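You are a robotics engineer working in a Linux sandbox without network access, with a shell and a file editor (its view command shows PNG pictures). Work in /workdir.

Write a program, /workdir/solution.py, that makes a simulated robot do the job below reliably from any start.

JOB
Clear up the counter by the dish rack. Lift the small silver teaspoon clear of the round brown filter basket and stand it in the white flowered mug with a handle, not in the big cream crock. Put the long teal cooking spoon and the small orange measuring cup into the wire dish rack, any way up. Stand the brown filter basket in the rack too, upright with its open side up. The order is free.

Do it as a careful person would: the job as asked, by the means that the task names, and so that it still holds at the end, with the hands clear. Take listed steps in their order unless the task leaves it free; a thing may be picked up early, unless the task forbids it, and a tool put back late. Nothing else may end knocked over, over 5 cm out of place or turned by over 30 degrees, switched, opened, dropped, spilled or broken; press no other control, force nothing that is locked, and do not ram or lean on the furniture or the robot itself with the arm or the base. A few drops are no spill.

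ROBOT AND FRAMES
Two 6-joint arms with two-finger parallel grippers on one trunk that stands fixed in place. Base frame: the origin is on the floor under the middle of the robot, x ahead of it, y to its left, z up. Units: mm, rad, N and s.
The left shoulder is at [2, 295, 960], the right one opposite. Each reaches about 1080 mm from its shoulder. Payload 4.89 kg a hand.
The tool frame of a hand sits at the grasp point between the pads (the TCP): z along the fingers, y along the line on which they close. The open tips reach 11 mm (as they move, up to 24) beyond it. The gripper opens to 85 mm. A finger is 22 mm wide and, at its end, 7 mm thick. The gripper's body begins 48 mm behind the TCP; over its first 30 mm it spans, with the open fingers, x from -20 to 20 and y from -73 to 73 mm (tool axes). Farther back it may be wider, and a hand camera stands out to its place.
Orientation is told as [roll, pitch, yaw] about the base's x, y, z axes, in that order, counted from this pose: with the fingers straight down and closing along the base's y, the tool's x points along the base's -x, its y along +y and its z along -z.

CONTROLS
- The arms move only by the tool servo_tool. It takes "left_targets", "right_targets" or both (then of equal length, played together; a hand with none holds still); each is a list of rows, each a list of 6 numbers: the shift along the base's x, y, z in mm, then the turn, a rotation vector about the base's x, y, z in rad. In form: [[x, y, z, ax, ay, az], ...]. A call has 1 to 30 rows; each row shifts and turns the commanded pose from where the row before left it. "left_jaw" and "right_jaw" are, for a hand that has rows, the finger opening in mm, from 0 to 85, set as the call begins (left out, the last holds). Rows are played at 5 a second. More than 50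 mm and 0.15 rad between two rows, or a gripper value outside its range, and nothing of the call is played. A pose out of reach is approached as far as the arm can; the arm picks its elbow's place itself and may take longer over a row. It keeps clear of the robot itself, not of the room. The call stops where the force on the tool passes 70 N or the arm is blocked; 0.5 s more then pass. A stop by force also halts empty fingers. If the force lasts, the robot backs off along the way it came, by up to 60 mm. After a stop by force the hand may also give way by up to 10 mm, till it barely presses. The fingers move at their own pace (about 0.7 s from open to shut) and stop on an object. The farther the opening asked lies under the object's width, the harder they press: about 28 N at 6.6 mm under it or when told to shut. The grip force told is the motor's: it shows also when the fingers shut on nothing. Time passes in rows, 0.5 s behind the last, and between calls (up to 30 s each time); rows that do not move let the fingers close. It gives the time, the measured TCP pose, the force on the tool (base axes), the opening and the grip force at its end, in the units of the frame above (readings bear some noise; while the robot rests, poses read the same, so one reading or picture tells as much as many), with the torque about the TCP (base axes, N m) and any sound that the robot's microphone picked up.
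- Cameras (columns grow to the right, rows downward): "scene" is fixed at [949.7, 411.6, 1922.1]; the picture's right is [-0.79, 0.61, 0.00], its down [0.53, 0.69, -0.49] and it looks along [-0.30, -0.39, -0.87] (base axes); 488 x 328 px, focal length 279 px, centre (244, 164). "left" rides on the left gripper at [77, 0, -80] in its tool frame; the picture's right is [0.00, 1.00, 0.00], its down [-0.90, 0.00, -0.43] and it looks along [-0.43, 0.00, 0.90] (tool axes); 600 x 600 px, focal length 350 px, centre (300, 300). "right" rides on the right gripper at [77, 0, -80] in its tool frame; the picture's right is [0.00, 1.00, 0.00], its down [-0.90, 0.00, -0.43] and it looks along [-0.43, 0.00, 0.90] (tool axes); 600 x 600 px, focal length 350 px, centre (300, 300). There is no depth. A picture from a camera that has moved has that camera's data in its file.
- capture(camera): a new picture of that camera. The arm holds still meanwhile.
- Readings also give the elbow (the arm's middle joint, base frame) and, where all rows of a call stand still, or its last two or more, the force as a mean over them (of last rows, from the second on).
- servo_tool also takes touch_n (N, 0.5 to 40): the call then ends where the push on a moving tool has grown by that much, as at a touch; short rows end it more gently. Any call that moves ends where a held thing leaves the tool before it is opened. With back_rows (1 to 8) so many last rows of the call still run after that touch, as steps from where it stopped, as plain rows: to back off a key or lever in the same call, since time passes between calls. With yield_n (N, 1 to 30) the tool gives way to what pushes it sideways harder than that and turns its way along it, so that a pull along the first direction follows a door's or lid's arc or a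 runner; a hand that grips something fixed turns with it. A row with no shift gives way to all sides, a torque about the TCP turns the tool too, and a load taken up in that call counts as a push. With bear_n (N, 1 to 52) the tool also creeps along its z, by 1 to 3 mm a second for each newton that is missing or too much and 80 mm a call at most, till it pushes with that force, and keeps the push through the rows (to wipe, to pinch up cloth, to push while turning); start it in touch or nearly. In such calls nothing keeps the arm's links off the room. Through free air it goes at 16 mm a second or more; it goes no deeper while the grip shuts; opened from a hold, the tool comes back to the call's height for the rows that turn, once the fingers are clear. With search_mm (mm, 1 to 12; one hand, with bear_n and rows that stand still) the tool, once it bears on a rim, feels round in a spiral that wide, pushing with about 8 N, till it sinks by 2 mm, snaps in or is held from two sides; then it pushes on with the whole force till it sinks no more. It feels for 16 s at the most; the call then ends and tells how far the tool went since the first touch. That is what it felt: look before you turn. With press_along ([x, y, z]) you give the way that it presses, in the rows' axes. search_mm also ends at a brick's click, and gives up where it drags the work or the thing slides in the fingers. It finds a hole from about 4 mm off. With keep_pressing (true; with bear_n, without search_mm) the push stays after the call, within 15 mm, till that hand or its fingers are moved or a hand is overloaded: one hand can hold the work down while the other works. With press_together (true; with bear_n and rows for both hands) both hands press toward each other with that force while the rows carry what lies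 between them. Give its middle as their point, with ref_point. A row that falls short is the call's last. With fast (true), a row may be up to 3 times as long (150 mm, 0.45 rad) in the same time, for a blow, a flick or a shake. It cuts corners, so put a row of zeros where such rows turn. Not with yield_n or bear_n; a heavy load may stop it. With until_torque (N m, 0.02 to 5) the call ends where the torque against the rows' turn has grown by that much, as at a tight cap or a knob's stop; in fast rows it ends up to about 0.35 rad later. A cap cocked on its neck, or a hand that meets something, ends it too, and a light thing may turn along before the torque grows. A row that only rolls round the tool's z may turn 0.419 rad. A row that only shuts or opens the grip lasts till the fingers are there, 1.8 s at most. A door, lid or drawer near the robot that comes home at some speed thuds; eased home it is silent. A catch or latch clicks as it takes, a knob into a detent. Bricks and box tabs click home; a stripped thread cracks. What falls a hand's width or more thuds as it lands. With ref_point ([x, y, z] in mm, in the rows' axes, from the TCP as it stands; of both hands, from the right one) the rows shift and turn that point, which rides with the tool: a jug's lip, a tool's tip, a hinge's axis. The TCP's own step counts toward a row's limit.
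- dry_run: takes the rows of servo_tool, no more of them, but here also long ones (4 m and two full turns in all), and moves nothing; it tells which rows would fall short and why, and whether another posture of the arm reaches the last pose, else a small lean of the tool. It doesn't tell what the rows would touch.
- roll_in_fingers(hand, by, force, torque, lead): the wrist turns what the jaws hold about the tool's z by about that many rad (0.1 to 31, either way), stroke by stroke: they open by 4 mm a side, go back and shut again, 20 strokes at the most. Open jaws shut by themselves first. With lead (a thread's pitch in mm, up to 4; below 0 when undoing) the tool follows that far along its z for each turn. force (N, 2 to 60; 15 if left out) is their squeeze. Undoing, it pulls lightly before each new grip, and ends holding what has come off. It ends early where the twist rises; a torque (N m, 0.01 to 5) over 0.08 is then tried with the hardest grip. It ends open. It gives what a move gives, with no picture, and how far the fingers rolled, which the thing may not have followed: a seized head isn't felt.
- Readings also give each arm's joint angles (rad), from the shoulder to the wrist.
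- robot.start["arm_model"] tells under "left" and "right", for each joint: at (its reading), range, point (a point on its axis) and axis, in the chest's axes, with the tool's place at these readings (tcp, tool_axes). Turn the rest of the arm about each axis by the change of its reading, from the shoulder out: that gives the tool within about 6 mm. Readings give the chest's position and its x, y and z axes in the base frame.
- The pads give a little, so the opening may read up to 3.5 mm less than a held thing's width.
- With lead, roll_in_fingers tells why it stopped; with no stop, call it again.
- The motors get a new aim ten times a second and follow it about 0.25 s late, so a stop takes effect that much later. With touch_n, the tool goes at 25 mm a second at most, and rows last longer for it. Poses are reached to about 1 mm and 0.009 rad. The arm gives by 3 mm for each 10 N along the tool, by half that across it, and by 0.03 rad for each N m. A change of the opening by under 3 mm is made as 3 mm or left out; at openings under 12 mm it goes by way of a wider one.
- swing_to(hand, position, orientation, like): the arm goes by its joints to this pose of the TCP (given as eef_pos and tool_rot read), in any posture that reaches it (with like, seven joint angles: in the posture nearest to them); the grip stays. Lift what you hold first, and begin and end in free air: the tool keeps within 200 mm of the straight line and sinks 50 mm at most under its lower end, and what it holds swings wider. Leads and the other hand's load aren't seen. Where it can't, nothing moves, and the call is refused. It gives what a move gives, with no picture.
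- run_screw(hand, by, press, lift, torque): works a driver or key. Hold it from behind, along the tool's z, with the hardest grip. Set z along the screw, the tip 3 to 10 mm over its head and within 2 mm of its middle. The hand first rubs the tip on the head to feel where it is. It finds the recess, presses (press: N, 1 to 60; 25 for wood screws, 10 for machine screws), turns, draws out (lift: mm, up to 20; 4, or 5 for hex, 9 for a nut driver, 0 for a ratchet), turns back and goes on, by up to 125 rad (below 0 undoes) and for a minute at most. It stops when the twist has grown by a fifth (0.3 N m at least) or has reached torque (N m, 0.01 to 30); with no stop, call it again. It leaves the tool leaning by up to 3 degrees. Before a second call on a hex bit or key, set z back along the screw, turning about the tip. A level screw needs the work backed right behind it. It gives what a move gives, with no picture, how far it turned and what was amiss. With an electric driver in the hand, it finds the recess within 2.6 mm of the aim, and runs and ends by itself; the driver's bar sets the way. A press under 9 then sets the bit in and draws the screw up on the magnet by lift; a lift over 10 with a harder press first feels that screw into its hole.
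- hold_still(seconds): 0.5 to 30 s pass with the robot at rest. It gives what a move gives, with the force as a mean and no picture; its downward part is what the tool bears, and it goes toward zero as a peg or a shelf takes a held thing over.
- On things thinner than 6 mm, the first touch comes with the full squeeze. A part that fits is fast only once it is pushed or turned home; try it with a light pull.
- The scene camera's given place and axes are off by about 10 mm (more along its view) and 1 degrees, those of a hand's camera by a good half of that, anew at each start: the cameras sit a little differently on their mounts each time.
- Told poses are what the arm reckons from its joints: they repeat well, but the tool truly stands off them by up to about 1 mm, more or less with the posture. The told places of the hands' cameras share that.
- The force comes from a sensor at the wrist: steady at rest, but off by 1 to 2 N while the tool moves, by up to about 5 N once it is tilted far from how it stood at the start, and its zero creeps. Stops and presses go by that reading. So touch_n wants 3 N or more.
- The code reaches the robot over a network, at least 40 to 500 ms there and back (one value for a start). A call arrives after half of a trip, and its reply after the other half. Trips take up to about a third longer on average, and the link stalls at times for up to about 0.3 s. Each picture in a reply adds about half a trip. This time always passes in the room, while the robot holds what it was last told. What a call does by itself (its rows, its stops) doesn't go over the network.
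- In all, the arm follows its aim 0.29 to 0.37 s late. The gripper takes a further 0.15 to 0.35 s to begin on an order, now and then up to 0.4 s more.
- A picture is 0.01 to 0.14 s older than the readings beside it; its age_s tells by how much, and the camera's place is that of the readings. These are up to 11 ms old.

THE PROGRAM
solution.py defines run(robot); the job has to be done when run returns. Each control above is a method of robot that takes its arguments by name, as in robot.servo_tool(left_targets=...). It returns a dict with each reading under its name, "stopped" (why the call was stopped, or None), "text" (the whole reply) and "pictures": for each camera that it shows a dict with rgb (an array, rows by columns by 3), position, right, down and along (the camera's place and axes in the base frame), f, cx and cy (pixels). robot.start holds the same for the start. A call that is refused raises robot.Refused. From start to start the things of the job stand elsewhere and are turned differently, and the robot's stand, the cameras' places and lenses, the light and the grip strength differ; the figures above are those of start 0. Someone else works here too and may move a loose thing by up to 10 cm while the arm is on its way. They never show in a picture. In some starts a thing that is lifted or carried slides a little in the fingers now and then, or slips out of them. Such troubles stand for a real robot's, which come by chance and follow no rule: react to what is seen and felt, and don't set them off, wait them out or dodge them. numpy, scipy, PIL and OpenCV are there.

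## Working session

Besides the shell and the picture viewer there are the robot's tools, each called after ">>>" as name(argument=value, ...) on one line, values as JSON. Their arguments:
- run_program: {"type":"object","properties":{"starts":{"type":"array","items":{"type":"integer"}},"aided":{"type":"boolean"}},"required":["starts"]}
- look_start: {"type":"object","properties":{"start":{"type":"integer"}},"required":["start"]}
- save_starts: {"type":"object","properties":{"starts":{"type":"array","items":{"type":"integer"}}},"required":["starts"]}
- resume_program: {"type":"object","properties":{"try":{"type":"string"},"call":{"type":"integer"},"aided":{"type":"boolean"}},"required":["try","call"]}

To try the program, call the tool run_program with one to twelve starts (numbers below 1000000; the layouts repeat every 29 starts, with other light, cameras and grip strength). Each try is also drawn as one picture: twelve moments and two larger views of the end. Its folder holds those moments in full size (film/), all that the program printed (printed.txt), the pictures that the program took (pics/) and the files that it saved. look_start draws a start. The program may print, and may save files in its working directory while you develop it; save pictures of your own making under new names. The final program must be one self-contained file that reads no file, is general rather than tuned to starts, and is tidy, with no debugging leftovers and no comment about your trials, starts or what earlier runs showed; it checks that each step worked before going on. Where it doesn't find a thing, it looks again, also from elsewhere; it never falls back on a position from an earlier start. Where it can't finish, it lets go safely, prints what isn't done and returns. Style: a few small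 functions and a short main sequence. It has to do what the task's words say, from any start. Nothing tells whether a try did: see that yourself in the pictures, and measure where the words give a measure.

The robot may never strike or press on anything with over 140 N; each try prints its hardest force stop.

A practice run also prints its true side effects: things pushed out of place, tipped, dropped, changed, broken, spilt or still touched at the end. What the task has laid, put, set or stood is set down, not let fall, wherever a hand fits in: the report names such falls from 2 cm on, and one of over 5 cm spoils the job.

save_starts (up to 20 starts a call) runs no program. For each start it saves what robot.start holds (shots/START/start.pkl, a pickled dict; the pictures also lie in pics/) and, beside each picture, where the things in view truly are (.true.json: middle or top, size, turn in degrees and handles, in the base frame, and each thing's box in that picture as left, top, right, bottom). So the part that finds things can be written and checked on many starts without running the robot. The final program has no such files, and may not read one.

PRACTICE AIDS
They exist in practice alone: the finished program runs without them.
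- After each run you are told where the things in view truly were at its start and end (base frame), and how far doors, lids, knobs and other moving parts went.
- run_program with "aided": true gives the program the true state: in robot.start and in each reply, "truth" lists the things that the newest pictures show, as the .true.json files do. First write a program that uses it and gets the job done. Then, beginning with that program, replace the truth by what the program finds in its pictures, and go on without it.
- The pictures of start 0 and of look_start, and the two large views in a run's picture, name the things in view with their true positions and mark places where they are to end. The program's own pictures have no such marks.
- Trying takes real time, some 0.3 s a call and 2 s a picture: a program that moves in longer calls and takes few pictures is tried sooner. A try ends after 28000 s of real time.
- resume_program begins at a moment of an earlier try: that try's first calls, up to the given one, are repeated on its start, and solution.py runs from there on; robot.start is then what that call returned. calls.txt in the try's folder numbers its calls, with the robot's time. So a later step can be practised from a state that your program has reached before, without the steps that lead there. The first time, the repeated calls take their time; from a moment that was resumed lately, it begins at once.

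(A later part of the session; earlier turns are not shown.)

>>> run_program(starts=[100,101,102,103,104,105,106,107], aided=true)

```text
start 100: the simulator could not run this start; take another

start 101: the program crashed; ended at 450 s after 155 calls; force stops 0; side effects: drain board was pushed out of place; cooking spoon was dropped, not set down; teaspoon was dragged, not carried; cooking spoon was let fall 13 cm into its place; picture: runs/014_start101/film.png
truly, at the start (base frame, mm): teaspoon middle [860.0, -91.0, 969.0], turned 180.0 degrees; mug middle [725.0, -396.0, 948.0], turned -172.0 degrees; cooking spoon middle [695.0, 147.0, 911.0], turned -177.0 degrees; dish rack top [905.0, 185.0, 911.0], turned 180.0 degrees; coffee filter basket middle [860.0, -90.0, 933.0], turned 180.0 degrees; quarter cup measure middle [714.0, -154.0, 918.0], turned 5.0 degrees
truly, at the end (base frame, mm): teaspoon middle [859.0, -167.0, 969.0], turned -154.0 degrees; mug middle [725.0, -396.0, 948.0], turned -172.0 degrees; cooking spoon middle [754.0, 24.0, 919.0], turned -174.0 degrees; dish rack top [872.0, 50.0, 911.0], turned -175.0 degrees; coffee filter basket middle [857.0, -162.0, 933.0], turned -154.0 degrees; quarter cup measure middle [785.0, 13.0, 930.0], turned 117.0 degrees; peppercorns jar middle [665.0, -570.0, 943.0], turned -150.0 degrees
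truly, parts that move: glass cupboard left door turns from 0 (shut) to 95 (open) degrees: 0 at the start, 0 to 0 on the way, 0 at the end
measuring cup: injected drop
cooking spoon: something is in the way
Traceback (most recent call last):
  File "solution.py", line 933, in run
    p = _Proxy(robot); p.hook = _HOOK; _run(p)
                                       ~~~~^^^
  File "solution.py", line 850, in run
    if put_away(hands, name, scene, views):
       ~~~~~~~~^^^^^^^^^^^^^^^^^^^^^^^^^^^
  File "solution.py", line 943, in put_away
    return _put_away(hands, name, *a)
  File "solution.py", line 790, in put_away
    move, grasp = plan_move(hands, name, scene)
                  ~~~~~~~~~^^^^^^^^^^^^^^^^^^^^
  File "solution.py", line 557, in plan_move
    grasp, cost = plan_grasp(move, scene)
                  ~~~~~~~~~~^^^^^^^^^^^^^
  File "solution.py", line 890, in g
    log(name, show(r, *a, **k), "t", round(time.process_time() - t, 1)); return r
              ~~~~^^^^^^^^^^^^
  File "solution.py", line 918, in <lambda>
    _wrap("plan_grasp", lambda r, m, sc: (m.hand.side, m.name, m.goal.final, m.grip.jaw, round(r[1]), tool_state(thing_pose(sc[m.name]) @ r[0])))
                                                                                         ~~~~~^^^^^^
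OverflowError: cannot convert float infinity to integer

start 102: the simulator could not run this start; take another

start 103: the program ran to its end; ended at 1255 s after 373 calls; force stops 0; side effects: none; picture: runs/014_start103/film.png
truly, at the start (base frame, mm): teaspoon middle [810.0, -191.0, 969.0], turned 180.0 degrees; mug middle [645.0, -423.0, 948.0], turned -26.0 degrees; cooking spoon middle [645.0, 47.0, 911.0], turned -177.0 degrees; dish rack top [855.0, 85.0, 911.0], turned 180.0 degrees; coffee filter basket middle [810.0, -190.0, 933.0], turned 180.0 degrees; quarter cup measure middle [601.0, -222.0, 918.0], turned 85.0 degrees
truly, at the end (base frame, mm): teaspoon middle [645.0, -404.0, 969.0], turned -25.0 degrees; mug middle [645.0, -423.0, 948.0], turned -26.0 degrees; cooking spoon middle [846.0, 162.0, 919.0], turned -90.0 degrees; dish rack top [854.0, 86.0, 911.0], turned 180.0 degrees; coffee filter basket middle [778.0, 26.0, 945.0], turned 147.0 degrees; quarter cup measure middle [865.0, 74.0, 930.0], turned 137.0 degrees; glass cupboard left door middle [838.0, -376.0, 1459.0], turned to 0.0 degrees (shut 0.0, open 95.0)
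truly, parts that move: glass cupboard left door turns from 0 (shut) to 95 (open) degrees: 0 at the start, 0 to 0 on the way, 0 at the end; towel drawer slides from 0 (shut) to 402 (open) mm: -0 at the start, -0 to -0 on the way, -0 at the end
measuring cup: injected drop
teaspoon: injected drop
filter basket: it is no longer where it was
teaspoon: the fingers did not get hold of it
teaspoon: the fingers did not get hold of it
teaspoon: the fingers did not get hold of it
filter basket: injected drop
done

start 104: the program crashed; ended at 515 s after 180 calls; force stops 0; side effects: none; picture: runs/014_start104/film.png
truly, at the start (base frame, mm): teaspoon middle [860.0, -191.0, 969.0], turned 180.0 degrees; mug middle [698.0, -455.0, 948.0], turned 128.0 degrees; cooking spoon middle [695.0, 47.0, 911.0], turned -177.0 degrees; dish rack top [905.0, 85.0, 911.0], turned 180.0 degrees; coffee filter basket middle [860.0, -190.0, 933.0], turned 180.0 degrees; quarter cup measure middle [696.0, -187.0, 918.0], turned 170.0 degrees
truly, at the end (base frame, mm): teaspoon middle [880.0, -192.0, 947.0], turned -102.0 degrees; mug middle [698.0, -455.0, 948.0], turned 128.0 degrees; cooking spoon middle [896.0, 150.0, 919.0], turned -83.0 degrees; dish rack top [905.0, 85.0, 911.0], turned 180.0 degrees; coffee filter basket middle [860.0, -190.0, 933.0], turned 180.0 degrees; quarter cup measure middle [917.0, 69.0, 930.0], turned -157.0 degrees
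truly, parts that move: glass cupboard left door turns from 0 (shut) to 95 (open) degrees: 0 at the start, 0 to 0 on the way, 0 at the end
measuring cup: injected drop
teaspoon: injected drop
Traceback (most recent call last):
  File "solution.py", line 933, in run
    p = _Proxy(robot); p.hook = _HOOK; _run(p)
                                       ~~~~^^^
  File "solution.py", line 850, in run
    if put_away(hands, name, scene, views):
       ~~~~~~~~^^^^^^^^^^^^^^^^^^^^^^^^^^^
  File "solution.py", line 943, in put_away
    return _put_away(hands, name, *a)
  File "solution.py", line 790, in put_away
    move, grasp = plan_move(hands, name, scene)
                  ~~~~~~~~~^^^^^^^^^^^^^^^^^^^^
  File "solution.py", line 557, in plan_move
    grasp, cost = plan_grasp(move, scene)
                  ~~~~~~~~~~^^^^^^^^^^^^^
  File "solution.py", line 890, in g
    log(name, show(r, *a, **k), "t", round(time.process_time() - t, 1)); return r
              ~~~~^^^^^^^^^^^^
  File "solution.py", line 918, in <lambda>
    _wrap("plan_grasp", lambda r, m, sc: (m.hand.side, m.name, m.goal.final, m.grip.jaw, round(r[1]), tool_state(thing_pose(sc[m.name]) @ r[0])))
                                                                                         ~~~~~^^^^^^
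OverflowError: cannot convert float infinity to integer

start 105: the simulator could not run this start; take another

start 106: the program crashed; ended at 718 s after 215 calls; force stops 0; side effects: none; picture: runs/014_start106/film.png
truly, at the start (base frame, mm): teaspoon middle [910.0, -142.0, 969.0], turned 180.0 degrees; mug middle [821.0, -362.0, 948.0], turned 139.0 degrees; cooking spoon middle [745.0, 97.0, 911.0], turned -177.0 degrees; dish rack top [955.0, 135.0, 911.0], turned 180.0 degrees; coffee filter basket middle [910.0, -140.0, 933.0], turned 180.0 degrees; quarter cup measure middle [698.0, -309.0, 918.0], turned -28.0 degrees
truly, at the end (base frame, mm): teaspoon middle [924.0, -199.0, 904.0], turned 111.0 degrees; mug middle [821.0, -362.0, 948.0], turned 139.0 degrees; cooking spoon middle [937.0, 208.0, 919.0], turned -87.0 degrees; dish rack top [955.0, 135.0, 911.0], turned 180.0 degrees; coffee filter basket middle [847.0, -145.0, 933.0], turned -176.0 degrees; quarter cup measure middle [961.0, 124.0, 937.0], turned -56.0 degrees
truly, parts that move: glass cupboard left door turns from 0 (shut) to 95 (open) degrees: 0 at the start, 0 to 0 on the way, 0 at the end; towel drawer slides from 0 (shut) to 402 (open) mm: -0 at the start, -0 to -0 on the way, -0 at the end
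measuring cup: injected drop
teaspoon: injected drop
filter basket: the fingers did not get hold of it
Traceback (most recent call last):
  File "solution.py", line 933, in run
    p = _Proxy(robot); p.hook = _HOOK; _run(p)
                                       ~~~~^^^
  File "solution.py", line 850, in run
    if put_away(hands, name, scene, views):
       ~~~~~~~~^^^^^^^^^^^^^^^^^^^^^^^^^^^
  File "solution.py", line 943, in put_away
    return _put_away(hands, name, *a)
  File "solution.py", line 790, in put_away
    move, grasp = plan_move(hands, name, scene)
                  ~~~~~~~~~^^^^^^^^^^^^^^^^^^^^
  File "solution.py", line 557, in plan_move
    grasp, cost = plan_grasp(move, scene)
                  ~~~~~~~~~~^^^^^^^^^^^^^
  File "solution.py", line 890, in g
    log(name, show(r, *a, **k), "t", round(time.process_time() - t, 1)); return r
              ~~~~^^^^^^^^^^^^
  File "solution.py", line 918, in <lambda>
    _wrap("plan_grasp", lambda r, m, sc: (m.hand.side, m.name, m.goal.final, m.grip.jaw, round(r[1]), tool_state(thing_pose(sc[m.name]) @ r[0])))
                                                                                         ~~~~~^^^^^^
OverflowError: cannot convert float infinity to integer

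start 107: the program crashed; ended at 527 s after 179 calls; force stops 0; side effects: none; picture: runs/014_start107/film.png
truly, at the start (base frame, mm): teaspoon middle [860.0, -92.0, 969.0], turned 180.0 degrees; mug middle [728.0, -336.0, 948.0], turned 18.0 degrees; cooking spoon middle [695.0, 147.0, 911.0], turned -177.0 degrees; dish rack top [905.0, 185.0, 911.0], turned 180.0 degrees; coffee filter basket middle [860.0, -90.0, 933.0], turned 180.0 degrees; quarter cup measure middle [717.0, -116.0, 918.0], turned 146.0 degrees
truly, at the end (base frame, mm): teaspoon middle [882.0, -193.0, 904.0], turned 94.0 degrees; mug middle [728.0, -336.0, 948.0], turned 18.0 degrees; cooking spoon middle [892.0, 259.0, 919.0], turned -86.0 degrees; dish rack top [905.0, 185.0, 911.0], turned 180.0 degrees; coffee filter basket middle [860.0, -90.0, 933.0], turned 180.0 degrees; quarter cup measure middle [905.0, 175.0, 930.0], turned -128.0 degrees; peppercorns jar middle [665.0, -570.0, 943.0], turned -150.0 degrees
truly, parts that move: glass cupboard left door turns from 0 (shut) to 95 (open) degrees: 0 at the start, 0 to 0 on the way, 0 at the end; towel drawer slides from 0 (shut) to 402 (open) mm: -0 at the start, -0 to -0 on the way, -0 at the end
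measuring cup: injected drop
teaspoon: injected drop
Traceback (most recent call last):
  File "solution.py", line 933, in run
    p = _Proxy(robot); p.hook = _HOOK; _run(p)
                                       ~~~~^^^
  File "solution.py", line 850, in run
    if put_away(hands, name, scene, views):
       ~~~~~~~~^^^^^^^^^^^^^^^^^^^^^^^^^^^
  File "solution.py", line 943, in put_away
    return _put_away(hands, name, *a)
  File "solution.py", line 790, in put_away
    move, grasp = plan_move(hands, name, scene)
                  ~~~~~~~~~^^^^^^^^^^^^^^^^^^^^
  File "solution.py", line 557, in plan_move
    grasp, cost = plan_grasp(move, scene)
                  ~~~~~~~~~~^^^^^^^^^^^^^
  File "solution.py", line 890, in g
    log(name, show(r, *a, **k), "t", round(time.process_time() - t, 1)); return r
              ~~~~^^^^^^^^^^^^
  File "solution.py", line 918, in <lambda>
    _wrap("plan_grasp", lambda r, m, sc: (m.hand.side, m.name, m.goal.final, m.grip.jaw, round(r[1]), tool_state(thing_pose(sc[m.name]) @ r[0])))
                                                                                         ~~~~~^^^^^^
OverflowError: cannot convert float infinity to integer
```

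```bash
cd /workdir; cat dev/tail.py; cat dev/inject.py; cat dev/lg.sh; wc -l dev/main.py
```

```text
# ================= development wrapper (not part of the final program)
import time, pickle, traceback
np.set_printoptions(precision=1, suppress=True, linewidth=200)
_LOG = open("log.txt", "w")
_TRUTH = {}
_TN = {"cooking spoon": SPOON, "quarter cup measure": CUP, "teaspoon": TEASPOON, "coffee filter basket": BASKET, "mug": MUG}
def log(*a): print(*a, file=_LOG, flush=True)
class _Proxy:
    def __init__(s, r): s.r = r; s.start = r.start; s.Refused = r.Refused; s.n = 0; s.hook = None
    def capture(s, **k):
        s.n += 1; l = s.r.capture(**k)
        for t in l.get("truth", []):
            if t["name"] in _TN: _TRUTH[_TN[t["name"]]] = t
        return l
    def servo_tool(s, **k):
        s.n += 1
        l = s.r.servo_tool(**k); h = "left" if "left_targets" in k else "right"
        p = shift(l[h + "_eef_pos"]); p[:3, :3] = Rotation.from_euler("xyz", l[h + "_tool_rot"]).as_matrix()
        log(" ", s.n, h[0], len(k[h + "_targets"]), {a: b for a, b in k.items() if "targets" not in a} or "", l["clock"], tool_state(p @ turn(Y, 180.0)),
            "F", l[h + "_contact_force"], "w", l[h + "_width"], l[h + "_gripper_force"], (l["stopped"] or "")[:70], *[x for x in l["text"].split("\n") if "heard" in x])
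        if s.hook: l = s.hook(s, h, k, l) or l
        return l
def _wrap(name, show):
    f = globals()[name]
    def g(*a, **k):
        t = time.process_time()
        try: r = f(*a, **k)
        except Trouble as e:
            log(name, "TROUBLE", e); raise
        log(name, show(r, *a, **k), "t", round(time.process_time() - t, 1)); return r
    globals()[name] = g
_SURVEYS = []
def _pack(views): return [(v.eye, v.axes, v.focal, v.centre, cv2.imencode(".png", v.rgb)[1].tobytes()) for v in views]
def _save(kind, sc, views):
    _SURVEYS.append(kind); pickle.dump((dict(sc), _pack(views), dict(_TRUTH)), open(f"{kind}{len(_SURVEYS):02d}.pkl", "wb"))
def _true(n):
    t = _TRUTH.get(n); return f" true {t['centre']} yaw {t.get('yaw')} tilt {t.get('tilt')}" if t else ""
def _show_survey(r, *a):
    sc, views = r; _save("survey", sc, views)
    out = f"#{len(_SURVEYS)} {len(views)} views" + "".join(f"\n     {n} {q} {_match(n, thing_pose(q[None]), views)[0]:.2f}{_true(n)}" for n, q in sc.items())
    _TRUTH.clear(); return out
_VIEWS = []
_init = View.__init__
def _new(s, p, m):
    _init(s, p, m); _VIEWS.append(s); del _VIEWS[:-4]
View.__init__ = _new
def _keep(name, kind, count, scene):
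    f = globals()[name]
    def g(*a):
        try: return f(*a)
        finally: _save(kind, scene(*a), _VIEWS[-count:]); log("saved", kind, len(_SURVEYS))
    globals()[name] = g
_keep("look_closely", "close", 1, lambda h, n, st, v: {n: st})
_keep("check_over_mug", "overmug", 2, lambda m, o, sc, g: {**sc, "hand": m.hand.pose, "grasp": g})
_wrap("survey", _show_survey)
_wrap("fit_mount", lambda r, *a: r)
_wrap("find_rack", lambda r, *a: r)
_wrap("plan_grasp", lambda r, m, sc: (m.hand.side, m.name, m.goal.final, m.grip.jaw, round(r[1]), tool_state(thing_pose(sc[m.name]) @ r[0])))
_wrap("plan_place", lambda r, *a: tool_state(r))
_wrap("look_closely", lambda r, h, n, *a: (r, _true(n)))
_wrap("pick_up", lambda r, m, sc, v, g: (r - g)[:3, 3])
_wrap("check_over_mug", lambda r, h, o, sc, g: (np.linalg.inv(r)[:3, 3], np.linalg.inv(g)[:3, 3], carry(np.linalg.inv(h.hand.pose), np.array([_TRUTH.get(TEASPOON, {}).get("centre", [0, 0, 0])]))[0]))
_wrap("set_down", lambda r, *a, **k: "")
_wrap("put_back", lambda r, *a, **k: "")
_match = match
def match(name, poses, views, blur=1.0, count=120):
    r = _match(name, poses, views, blur, count)
    if len(poses) == 1 and blur == 1.0: log("       m", name, len(views), poses[0, :3, 3], poses[0, :3, 2].round(2).tolist(), round(float(r[0]), 2))
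    return r
_run = run
_HOOK = None
def run(robot):
    p = _Proxy(robot); p.hook = _HOOK; _run(p)

# ---- dev only: open the jaws once on the way, to practise the recovery
import os
_DROP, _NOW, _R = set(DROPS), [None], []
_put_away = put_away
def put_away(hands, name, *a):
    _NOW[0] = name
    if not _R: _R.append(np.random.default_rng(int(hands[0].robot.start["pictures"]["left"]["rgb"].sum())))
    return _put_away(hands, name, *a)
_travel = Hand.travel
def _t(self, room, goal):
    if self.load is not None and _NOW[0] in _DROP and room.height > COUNTER:
        _DROP.discard(_NOW[0]); poses = path([self.pose, goal], 10); k = _R[0].integers(len(poses)); w = self.width
        self.move(poses[k]); self.let_go(min(85, w + 14)); self.grip(0); log("INJECTED", _NOW[0], k, len(poses))
        raise Trouble("injected drop")
    return _travel(self, room, goal)
Hand.travel = _t
#!/bin/bash
# condensed log of a try
grep -v '^       m ' /workdir/runs/$1/log.txt | grep -v -E '^  [0-9]+ [lr] [0-9]+  [0-9.]+ \[.*F.*w [0-9.]+ [0-9.]+ $' | sed 's/the force on the tool changed.*/TOUCH/; s/stopped in row//; s/np.int64//; s/array//g; s/  */ /g' | cut -c1-170
858 dev/main.py
```

```bash
cd /workdir; sed -n 1,430p dev/main.py
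```

```text
"""Clear the counter: teaspoon into the mug; cooking spoon, cup and filter basket into the dish rack.

The hand cameras are calibrated from a few views, and shape models are fitted to their pictures.
Grips and places are chosen for clearance and reach, and things are set down by touch.
Lengths are in mm and angles in degrees; poses are 4 x 4 matrices in the base frame.
"""
import itertools
from collections import namedtuple

import cv2
import numpy as np
from scipy.optimize import least_squares
from scipy.spatial import cKDTree
from scipy.spatial.transform import Rotation

SPOON, CUP, TEASPOON, BASKET, MUG, RACK = (
    "cooking spoon", "measuring cup", "teaspoon", "filter basket", "mug", "dish rack")
JOB = (CUP, SPOON, TEASPOON, BASKET)
TRIES = 8

COUNTER, RACK_FLOOR, MUG_FLOOR = 900.0, 912.0, 909.0
FREE_HEIGHT = 1050.0                    # above the rack's rail and all that stands on the counter
COUNTER_EDGE = -325.0                   # from the middle of the rack
NEAR = 45.0                             # the last stretch to a thing or a place is straight and slow
CAMERA = np.array([77.0, 0.0, -80.0])   # in the tool frame
CLEAR_ROWS = 345                        # the fingers hide the picture below this row
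IMPOSSIBLE = 100.0                      # strain of a pose that collides or is out of reach
X, Y, UP = np.eye(3)

# Boxes to keep clear of (lowest and highest corner), from the middle of the rack's foot.
BOXES = np.array([
    [[-204, -148, 0], [-197, 148, 121]], [[-204, -148, 0], [204, -141, 121]],       # rack walls
    [[-204, 141, 0], [204, 148, 121]], [[-204, -148, 0], [204, -124, 24]],
    [[-204, 124, 0], [204, 148, 24]], [[98, -125, 0], [260, 125, 230]],             # pan
    [[-295, -182, 0], [-287, 182, 16]], [[-295, -182, 0], [235, -174, 16]],         # drain tray's rim
    [[-67, -1200, 251], [400, -236, 900]], [[-100, -1200, 400], [0, -236, 500]],    # cupboard, knobs
    [[-45, -236, 410], [400, -160, 700]], [[15, -650, 0], [400, -260, 50]],         # shelf, baking tray
    [[-325, -1200, 0], [400, -668, 155]],                                           # crock's corner
], float)

# Where the cameras survey the rack and the counter from, and what they aim at, in the same frame.
SURVEY = {"left": ([[-300, 140, 350], [-260, 30, 350], [-350, -100, 350]], [-135, -10, 20]),
          "right": ([[-350, -290, 350], [-290, -450, 390], [-330, -600, 350]], [-175, -430, 30])}

rng = np.random.default_rng(0)


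class Trouble(Exception):
    """A step did not work."""


# ---------------------------------------------------------------- geometry

def unit(v):
    return v / np.maximum(np.linalg.norm(v, axis=-1, keepdims=True), 1e-9)


def shift(offset):
    offset = np.asarray(offset, float)
    pose = np.tile(np.eye(4), offset.shape[:-1] + (1, 1))
    pose[..., :3, 3] = offset
    return pose


def turn(axis, degrees):
    vector = np.radians(degrees)[..., None] * axis
    pose = shift(0 * vector)
    pose[..., :3, :3] = Rotation.from_rotvec(vector.reshape(-1, 3)).as_matrix().reshape(pose[..., :3, :3].shape)
    return pose


def carry(pose, points):
    return points @ np.swapaxes(pose[..., :3, :3], -1, -2) + pose[..., None, :3, 3]


def thing_pose(state):
    """Pose of a thing from its x, y, z, heading, tilt and spin about its own axis."""
    return shift(state[..., :3]) @ turn(UP, state[..., 3]) @ turn(Y, state[..., 4]) @ turn(UP, state[..., 5])


def tool_pose(state):
    """Pose of a tool from its x, y, z, lean about x and y, and yaw; all zero points straight down."""
    return shift(state[..., :3]) @ turn(state[..., 3:] * [1, 1, 0], 1.0) @ turn(UP, state[..., 5]) @ turn(Y, 180.0)


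def tool_state(pose):
    axis = unit(np.cross(-UP, pose[..., :3, 2]))
    lean = np.degrees(np.arccos(np.clip(-pose[..., 2, 2], -1, 1)))
    level = turn(axis, -lean) @ pose
    yaw = np.degrees(np.arctan2(-level[..., 0, 1], level[..., 1, 1]))
    return np.concatenate([pose[..., :3, 3], axis[..., :2] * lean[..., None], yaw[..., None]], -1)


def path(poses, step):
    """Tool poses along straight legs; the wrist never turns the way round that meets its stop."""
    states = tool_state(np.array(poses))
    legs = [np.linspace(a, b, 2 + int(max(np.linalg.norm((b - a)[:3]) / step, np.linalg.norm((b - a)[3:]) / 7)))[1:]
            for a, b in zip(states, states[1:])]
    return tool_pose(np.vstack([states[:1], *legs]))


def aim(eye, target):
    """Tool pose that has the camera at eye and the target in the clear part of its picture."""
    way = unit(target - eye)
    lean = turn(unit(np.cross(-UP, way)), np.degrees(np.arccos(-way[2])))
    return shift(eye) @ lean @ turn(Y, 189.0) @ shift(-CAMERA)


def climb(score, states, steps, spread, finest, brood=40):
    """Improve states side by side by ever smaller random steps; gives the better ones, the best first."""
    while spread > finest:
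        shape = (len(states), brood, len(steps))
        tries = states[:, None] + spread * steps * rng.normal(size=shape) * rng.random(shape) ** 2
        tries[:, 0] = states
        scores = score(tries.reshape(-1, len(steps))).reshape(shape[:2])
        keep = np.argsort(-scores.max(axis=1))[:max(6, int(0.9 * len(states)))]
        states, spread = tries[keep, scores.argmax(axis=1)[keep]], 0.88 * spread
    return states


def best_few(score, states, count):
    scores = np.concatenate([score(part) for part in np.array_split(states, 1 + len(states) // 5000)])
    return states[np.argsort(-scores)[:count]]


# ---------------------------------------------------------------- models (z is a thing's axis)

def dashes(corners, step):
    """Middles and directions of short pieces of a polyline."""
    far = np.r_[0, np.cumsum(np.linalg.norm(np.diff(corners, axis=0), axis=1))]
    at = np.linspace(0, far[-1], 2 + int(far[-1] / step))
    dots = np.stack([np.interp(at, far, c) for c in np.transpose(corners)], 1)
    return np.stack([(dots[1:] + dots[:-1]) / 2, unit(np.diff(dots, axis=0))], 1)


def arc(radius, z, step, start=-180, end=180):
    angle = np.radians(np.linspace(start, end, 60))
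    return dashes(np.c_[radius * np.cos(angle), radius * np.sin(angle), np.full(60, z)], step)


def shell(top, foot, height):
    """Points on the wall of a round, open thing."""
    parts = np.linspace(0, 1, int(height / 4))
    return np.vstack([arc(foot + (top - foot) * part - 1, (part - 0.5) * height, 4) for part in parts])[:, 0]


def vessel(top, foot, height):
    """Outlines of a round, open thing as seen from +x, from above and from below; and its skin."""
    z, step = height / 2, top / 6
    sides = [dashes([[top / 9, side * top, z], [foot / 9, side * foot, -z]], step) for side in (-0.99, 0.99)]
    above = [*sides, arc(top, z, step), arc(top - 3, z, 2 * step), arc(foot, -z, step, -80, 80)]
    below = [*sides, arc(top, z, step, -100, 100), arc(foot, -z, step)]
    floor = [arc(radius, -z, 4)[:, 0] for radius in np.arange(2, foot - 2, 4)]
    return [np.vstack(above), np.vstack(below)], np.vstack([*floor, shell(top, foot, height)])


def spoon(length, bowl, breadth, neck, end, rise):
    """Outline and skin of a spoon; read backwards, the outline is its own mirror image."""
    top, throat, angle = length / 2, bowl - length / 2, np.linspace(0, np.pi, 30)
    dish = np.c_[0 * angle + rise, breadth / 2 * np.sin(angle), throat - bowl / 2 * (1 - np.cos(angle))]
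    half = np.vstack([dashes([[0, 0, top], [0, end, top], [0, neck, throat]], length / 40), dashes(dish, length / 30)])
    half = np.repeat(half, 1 + 2 * (np.abs(half[:, 0, 2]) > 0.93 * top), axis=0)  # the ends tell it from a long bar
    outline = np.vstack([half, half[::-1] * [1, -1, 1]])
    return [outline], np.vstack([outline[:, 0] * [1, part, 1] for part in (0.9, 0.4)])


def mug():
    handle = np.array([[38, 0, 32], [66, 0, 32], [74, 0, 15], [72, 0, -10], [58, 0, -26], [38, 0, -28]])
    sides = np.vstack([dashes(handle + 6 * side * Y, 7) for side in (-1, 1)])
    outline = np.vstack([arc(39.5, 47.5, 8), arc(36.5, 47.5, 10), arc(36, -47.5, 12), sides])
    return [outline], np.vstack([shell(39.5, 36, 95), sides[:, 0]])


def rack():
    side = np.array([[200, 145, 0], [-175, 145, 0], [-193, 138, 0], [-200, 120, 0]])
    rail = np.vstack([side, side[::-1] * [1, -1, 1]])
    wires = [dashes([[x, -110, 12], [x, 110, 12]], 45) for x in range(-168, 60, 30)]
    tray = dashes([[-100, 184, 15], [-289, 184, 15], [-289, -184, 15], [-100, -184, 15]], 25)
    outline = np.vstack([dashes(rail + 118 * UP, 14), dashes(rail + 68 * UP, 20), *wires, tray])
    return [outline], outline[:, 0]


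# colour: ranges of hue and saturation; rests: tilts at which it lies still;
# steps: how freely a fit changes each part of its state; seen: the match from which it counts as found
Model = namedtuple("Model", "outlines skin colour rests steps seen")
MODELS = {
    SPOON: Model(*spoon(236, 87, 64, 6, 6, 4), (160, 205, 0.35, 1), [90], [1, 1, 1, 0.6, 0.6, 2], 0.4),
    CUP: Model(*vessel(26.5, 23, 35), (-10, 25, 0.58, 1), [0, 85, 180], [1, 1, 1, 6, 3, 0], 0.4),
    TEASPOON: Model(*spoon(135, 43, 28, 3.2, 7, 5), None, [90], [0.5, 0.5, 0.4, 0.5, 0.3, 0.8], 0.22),
    BASKET: Model(*vessel(48, 41, 65), (22, 50, 0.55, 1), [0, 85, 180], [1, 1, 1, 4, 2, 0], 0.38),
    MUG: Model(*mug(), (-60, 300, 0, 0.22), [0], [1, 1, 0, 4, 0, 0], 0.45),
    RACK: Model(*rack(), None, [0], [1, 1, 0, 0.3, 0, 0], 0.25),
}

# The pads meet the thing at place, depth beyond the TCP. They close across its axis or, twisted, along it.
# jaw: the opening to come with; widths: between which a good hold reads
Grip = namedtuple("Grip", "place twist depth jaw widths")
GRIPS = {
    SPOON: [Grip([0, 0, -10], 0, 11, 21, (8, 17))],
    CUP: [Grip([0, 0, 0], 0, 13, 76, (40, 58))],
    TEASPOON: [Grip([0, 0, 63], 0, 12, 26, (9, 17))],
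    BASKET: [Grip([0, 45.5, 32.5], 0, 0, 30, (1, 14)), Grip([0, 30, 0], -90, 8, 85, (56, 70))],
}
SPOTS = {SPOON: [-50, 80], CUP: [-30, -10], BASKET: [-120, -60]}  # in the rack, leaving room for each other

# A thing may be set down in any state within leeway of middle (whose z is the floor), best near spot.
# It is carried there above the given height. A move aside, to be gripped better from there, is not final.
Goal = namedtuple("Goal", "middle leeway spot height final")
Move = namedtuple("Move", "hand name grip goal")


# ---------------------------------------------------------------- seeing

class View:
    """A hand camera's picture, corrected for the error of the camera's mount."""

    def __init__(self, picture, mount):
        axes = Rotation.from_matrix(np.c_[picture["right"], picture["down"], picture["along"]])
        self.eye = picture["position"] + axes.apply(mount[:3])
        self.axes = (axes * Rotation.from_rotvec(mount[3:], degrees=True)).as_matrix()
        self.focal, self.centre = picture["f"], complex(picture["cx"] - 0.5, picture["cy"] - 0.5)
        self.rgb = picture["rgb"][:CLEAR_ROWS]
        self.layers = {}

    def pixels(self, points):
        """Where points show, as column + 1j * row."""
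        p = (points - np.float32(self.eye)) @ np.float32(self.axes)
        return self.centre + self.focal * (p[..., 0] + 1j * p[..., 1]) / np.maximum(p[..., 2], 1)

    def rays(self, pixels):
        p = (pixels - self.centre) / self.focal
        return unit(np.c_[p.real, p.imag, np.ones(len(p))] @ self.axes.T)

    def sample(self, colour, blur, pixels):
        """The map of a colour (None: of edges) at these pixels; the last channel is 1 inside the picture."""
        if (colour, blur) not in self.layers:
            image = cv2.GaussianBlur(np.float32(self.rgb) / 255, (0, 0), 0.8)
            layer = np.dstack([colour_map(image, colour) if colour else edge_map(image), np.ones(image.shape[:2])])
            self.layers[colour, blur] = cv2.GaussianBlur(np.float32(layer), (0, 0), blur)
        return cv2.remap(self.layers[colour, blur], np.float32(pixels.real), np.float32(pixels.imag), cv2.INTER_LINEAR)


def edge_map(image):
    """Strength and doubled direction of the edges."""
    slope = cv2.Sobel(image, -1, 1, 0, scale=1 / 8) + 1j * cv2.Sobel(image, -1, 0, 1, scale=1 / 8)
    square = (slope ** 2).mean(axis=2)
    square /= np.abs(square) + 0.02 ** 2
    return np.dstack([square.real, square.imag])


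def colour_map(image, colour):
    hue, saturation, value = cv2.split(cv2.cvtColor(image, cv2.COLOR_RGB2HSV))
    inside = ((hue - colour[0]) % 360 <= colour[1] - colour[0]) & (saturation >= colour[2]) & (saturation <= colour[3])
    return np.where(value < 0.15, 0.3, inside)


def some(points, count):
    return np.float32(points[np.linspace(0, len(points) - 1, count).round().astype(int)])


def outline_from(eye, name, poses, count):
    """Points of the thing's outline as it shows to an eye, and points a little further along it."""
    outline, *below = (some(outline, count) for outline in MODELS[name].outlines)
    if below:
        x, y, z = np.einsum("ni,nij->jn", eye - poses[:, :3, 3], poses[:, :3, :3])
        poses = poses @ np.float32(turn(UP, np.degrees(np.arctan2(y, x))))
        outline = np.where(z[:, None, None, None] > 0, outline, below[0])
    return carry(poses, outline[..., 0, :]), carry(poses, outline.sum(axis=-2))


def match(name, poses, views, blur=1.0, count=120):
    """How well the pictures show the thing's outline and colour at each pose, from 0 to 1."""
    model, poses = MODELS[name], np.float32(poses)
    body = carry(poses, some(model.skin, count))
    edges = colours = 0
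    for view in views:
        points, ahead = outline_from(view.eye, name, poses, count)
        at = view.pixels(points)
        way = np.exp(2j * np.angle(view.pixels(ahead) - at))
        edge = view.sample(None, blur, at)
        along, weight = -edge[..., 0] * way.real - edge[..., 1] * way.imag, 1
        if name == TEASPOON:  # it is thin and has no colour: both sides must show, and near, square views count most
            sight, along = poses[:, :3, 3] - view.eye, np.minimum(along, along[:, ::-1])
            weight = 650 * np.abs(np.sum(sight * poses[:, :3, 0], -1)) / np.sum(sight ** 2, -1)
        edges += weight * np.stack([along, edge[..., 2]]).mean(axis=2)
        if model.colour:
            colours += view.sample(model.colour, blur, view.pixels(body)).mean(axis=1).T
    parts = [edges, colours] if model.colour else [edges]
    return np.prod([np.maximum(total, 0) / np.maximum(seen, min(2, 0.5 * len(views)))
                    for total, seen in parts], axis=0) ** (1 / len(parts))


def fit(name, states, views):
    """The state in the range of those given that the pictures show best, and its match."""
    def score(blur, count):
        return lambda tries: match(name, thing_pose(np.clip(tries, low, high)), views, blur, count)
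    steps, coarse = np.array(MODELS[name].steps), 1.5 if name == TEASPOON else 3.0
    low, high = states.min(axis=0) - 10 * steps, states.max(axis=0) + 10 * steps
    states = best_few(score(coarse, 120), best_few(score(coarse + 1, 28), states, 1000), 60)
    states = climb(score(coarse, 40), states, steps, 8 * coarse, 3)
    state = np.clip(climb(score(1.0, 120), np.clip(states, low, high), steps, 8, 0.5)[0], low, high)
    return state, match(name, thing_pose(state[None]), views)[0]


def lowest(name, states):
    """How far the thing reaches below its middle."""
    return -(thing_pose(states)[..., 2, :3] @ MODELS[name].skin[::7].T).min(axis=-1)


def scatter(name, places, floors):
    """States of the thing at these places, turned at random, resting on one of the floors."""
    count, tilts = len(places), [*MODELS[name].rests] * 12 + [*range(0, 180, 15)] * (name not in (MUG, TEASPOON))
    states = np.c_[places, rng.choice(floors, count), rng.uniform(-180, 180, count),
                   rng.choice(tilts, count), np.full(count, 180)]
    states[:, 2] += lowest(name, states)
    return states


def leaning(middle, radius, floor, rim, count=15000):
    """States of the teaspoon with its tip on the floor of a vessel and its handle on the rim."""
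    ring = unit(rng.normal(size=(2, count, 2)))
    tip = np.c_[middle[:2] + (radius - 6) * np.sqrt(rng.random((count, 1))) * ring[0], np.full(count, floor)]
    x, y, z = unit(np.c_[middle[:2] + radius * ring[1], np.full(count, rim)] - tip).T
    return np.c_[tip + 67.5 * np.c_[x, y, z], np.degrees([np.arctan2(y, x), np.arccos(z)]).T,
                 rng.choice([0, 180], count) + rng.normal(0, 10, count)]


def haunts(name, scene):
    """States in which the thing may be, the likelier first, and how much of it shows in them."""
    def over(low, high, count, *floors):
        return scatter(name, scene[RACK][:2] + rng.uniform(low, high, (count, 2)), floors)
    if name == MUG:
        yield over([-310, -700], [40, -200], 20000, COUNTER), 1
    elif name != TEASPOON:
        yield over([-320, -680], [100, 180], 20000, COUNTER, RACK_FLOOR, RACK_FLOOR + 50), 1
    else:
        if MUG in scene:
            yield leaning(scene[MUG], 34, MUG_FLOOR, COUNTER + 95), 0.7
        if BASKET in scene:
            basket = scene[BASKET]
            yield scatter(name, basket[:2] + rng.uniform(-16, 16, (15000, 2)), [basket[2] + 32.5]), 1
            yield leaning(basket, 43, basket[2] - 28, basket[2] + 32), 1
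        yield over([-310, -680], [40, -200], 250000, COUNTER), 1


def find(name, scene, views):
    """The thing's state, or None if the pictures don't show it."""
    for states, shows in haunts(name, scene):
        state, score = fit(name, states, views)
        if name != TEASPOON:  # a round thing's place is found before its turn
            turned = scatter(name, state[:2] + rng.normal(0, 3, (2000, 2)), [state[2] - lowest(name, state)])
            state, score = fit(name, np.vstack([state, turned]), views)
        if score > shows * MODELS[name].seen:
            return state
    return None


def feature_pairs(pictures):
    """Pixels of the same features in every two pictures."""
    sift = cv2.SIFT_create(contrastThreshold=0.02, enable_precise_upscale=True)
    free = np.zeros(pictures[0]["rgb"].shape[:2], np.uint8)
    free[:CLEAR_ROWS] = free[:520, 215:390] = 1  # the room also shows between the open fingers
    features = [sift.detectAndCompute(p["rgb"], free) for p in pictures]
    pairs = []
    for (i, (keys, looks)), (j, (other_keys, other_looks)) in itertools.combinations(enumerate(features), 2):
        if min(len(keys), len(other_keys)) > 10:
            same = [a for a, b in cv2.BFMatcher().knnMatch(looks, other_looks, k=2) if a.distance < 0.7 * b.distance]
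            pairs.append((i, j, np.array([complex(*keys[m.queryIdx].pt) for m in same]),
                          np.array([complex(*other_keys[m.trainIdx].pt) for m in same])))
    return [pair for pair in pairs if len(pair[2]) > 10]


def fit_mount(pictures):
    """The shift and turn of a camera that make its rays to common features meet, and how many meet."""
    def misses(mount):
        views, out = [View(p, mount) for p in pictures], [mount * usual ** -1 / 10]
        for i, j, first, second in pairs:
            line, a, b = unit(views[j].eye - views[i].eye), views[i].rays(first), views[j].rays(second)
            across = np.linalg.norm(np.c_[np.cross(line, a), np.cross(line, b)], axis=1)
            out.append(views[i].focal * (np.cross(a, b) @ line) / across)
        return np.concatenate(out)
    pairs, usual, mount = feature_pairs(pictures), np.repeat([6, 0.5], 3), np.zeros(6)
    for pixels in (4, 1, 0.4):
        mount = least_squares(misses, mount, loss="cauchy", f_scale=pixels, x_scale=usual).x
    return mount, np.sum(np.abs(misses(mount)) < 0.5)


# ---------------------------------------------------------------- planning

def hand_balls(jaw):
    """Balls that cover a hand, in the tool frame: x, y, z, radius and how close each may come to things."""
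    half, tip = jaw / 2, 24.4 - 13.4 * (jaw / 85) ** 2.5
    links = [(half + 17, tip - 47), (0.3 * jaw + 36, -46 - 0.18 * jaw), (0.11 * jaw + 54, -68 - 0.22 * jaw)]
    pads = [(x, side * (half + r), tip - back, r, 3) for side in (-1, 1) for x in (-7.5, 0, 7.5)
            for back, r in ((3.5, 3.5), (13, 3.5), (26, 4))]
    fingers = [(x, side * y, z, 11, 2.5) for side in (-1, 1) for x in (-9, 9) for y, z in links]
    body = [(0, 22, -75, 22, 1), (0, -22, -75, 22, 1), (84, 0, -100, 22, 1), (-40, 0, -102, 26, 1)]
    return np.array(pads + fingers + body + [(0, 0, -back, 42, 1) for back in range(125, 300, 34)])


def arm_posture(hand, poses):
    """Points along the wrist and forearm, and how much reach, roll or bend of the wrist is left, for tool poses."""
    wrist = poses[..., :3, 3] - 242 * poses[..., :3, 2]
    x, y = np.moveaxis((wrist - hand.base)[..., :2], -1, 0)
    heading = np.arctan2(y, x) + hand.sign * np.arcsin(134 / np.maximum(np.hypot(x, y), 134))
    ahead = np.stack([np.cos(heading), np.sin(heading), 0 * x], -1)
    across = np.cross(UP, ahead)
    link = unit(np.cross(across, poses[..., :3, 2]))
    knuckle = wrist + 100 * link
    far, high = np.sum((knuckle - hand.base) * ahead, -1), (knuckle - hand.base)[..., 2]
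    span = np.hypot(far, high)
    rise = np.arctan2(high, far) + np.arccos(np.clip((425 ** 2 + span ** 2 - 392 ** 2) / (850 * span), -1, 1))
    elbow = hand.base + 425 * (np.cos(rise)[..., None] * ahead + np.sin(rise)[..., None] * UP)
    end = knuckle + 127 * hand.sign * across
    points = [(wrist + knuckle) / 2, knuckle + 20 * link, (knuckle + end) / 2]
    points += [end + part * (elbow - end) for part in np.linspace(0, 0.75, 6)]
    roll = np.degrees(np.arccos(np.clip(np.sum(link * poses[..., :3, 0], -1), -1, 1)))
    bend = np.degrees(np.arccos(np.abs(np.sum(across * poses[..., :3, 2], -1)).clip(0, 1)))
    return np.stack(points, -2), np.min([1.5 * (814 - span), 168 - roll, bend - 20], axis=0)


class Room:
    """What a hand has to keep clear of: the fixed boxes and the things of a scene."""

    def __init__(self, scene, without=None, height=FREE_HEIGHT):
        self.height = height
        skins = [carry(thing_pose(scene[name]), MODELS[name].skin) for name in scene if name not in (RACK, without)]
        self.things = cKDTree(np.vstack([np.zeros((1, 3)), *skins]))
        self.to_rack = np.linalg.inv(thing_pose(scene[RACK]))
```

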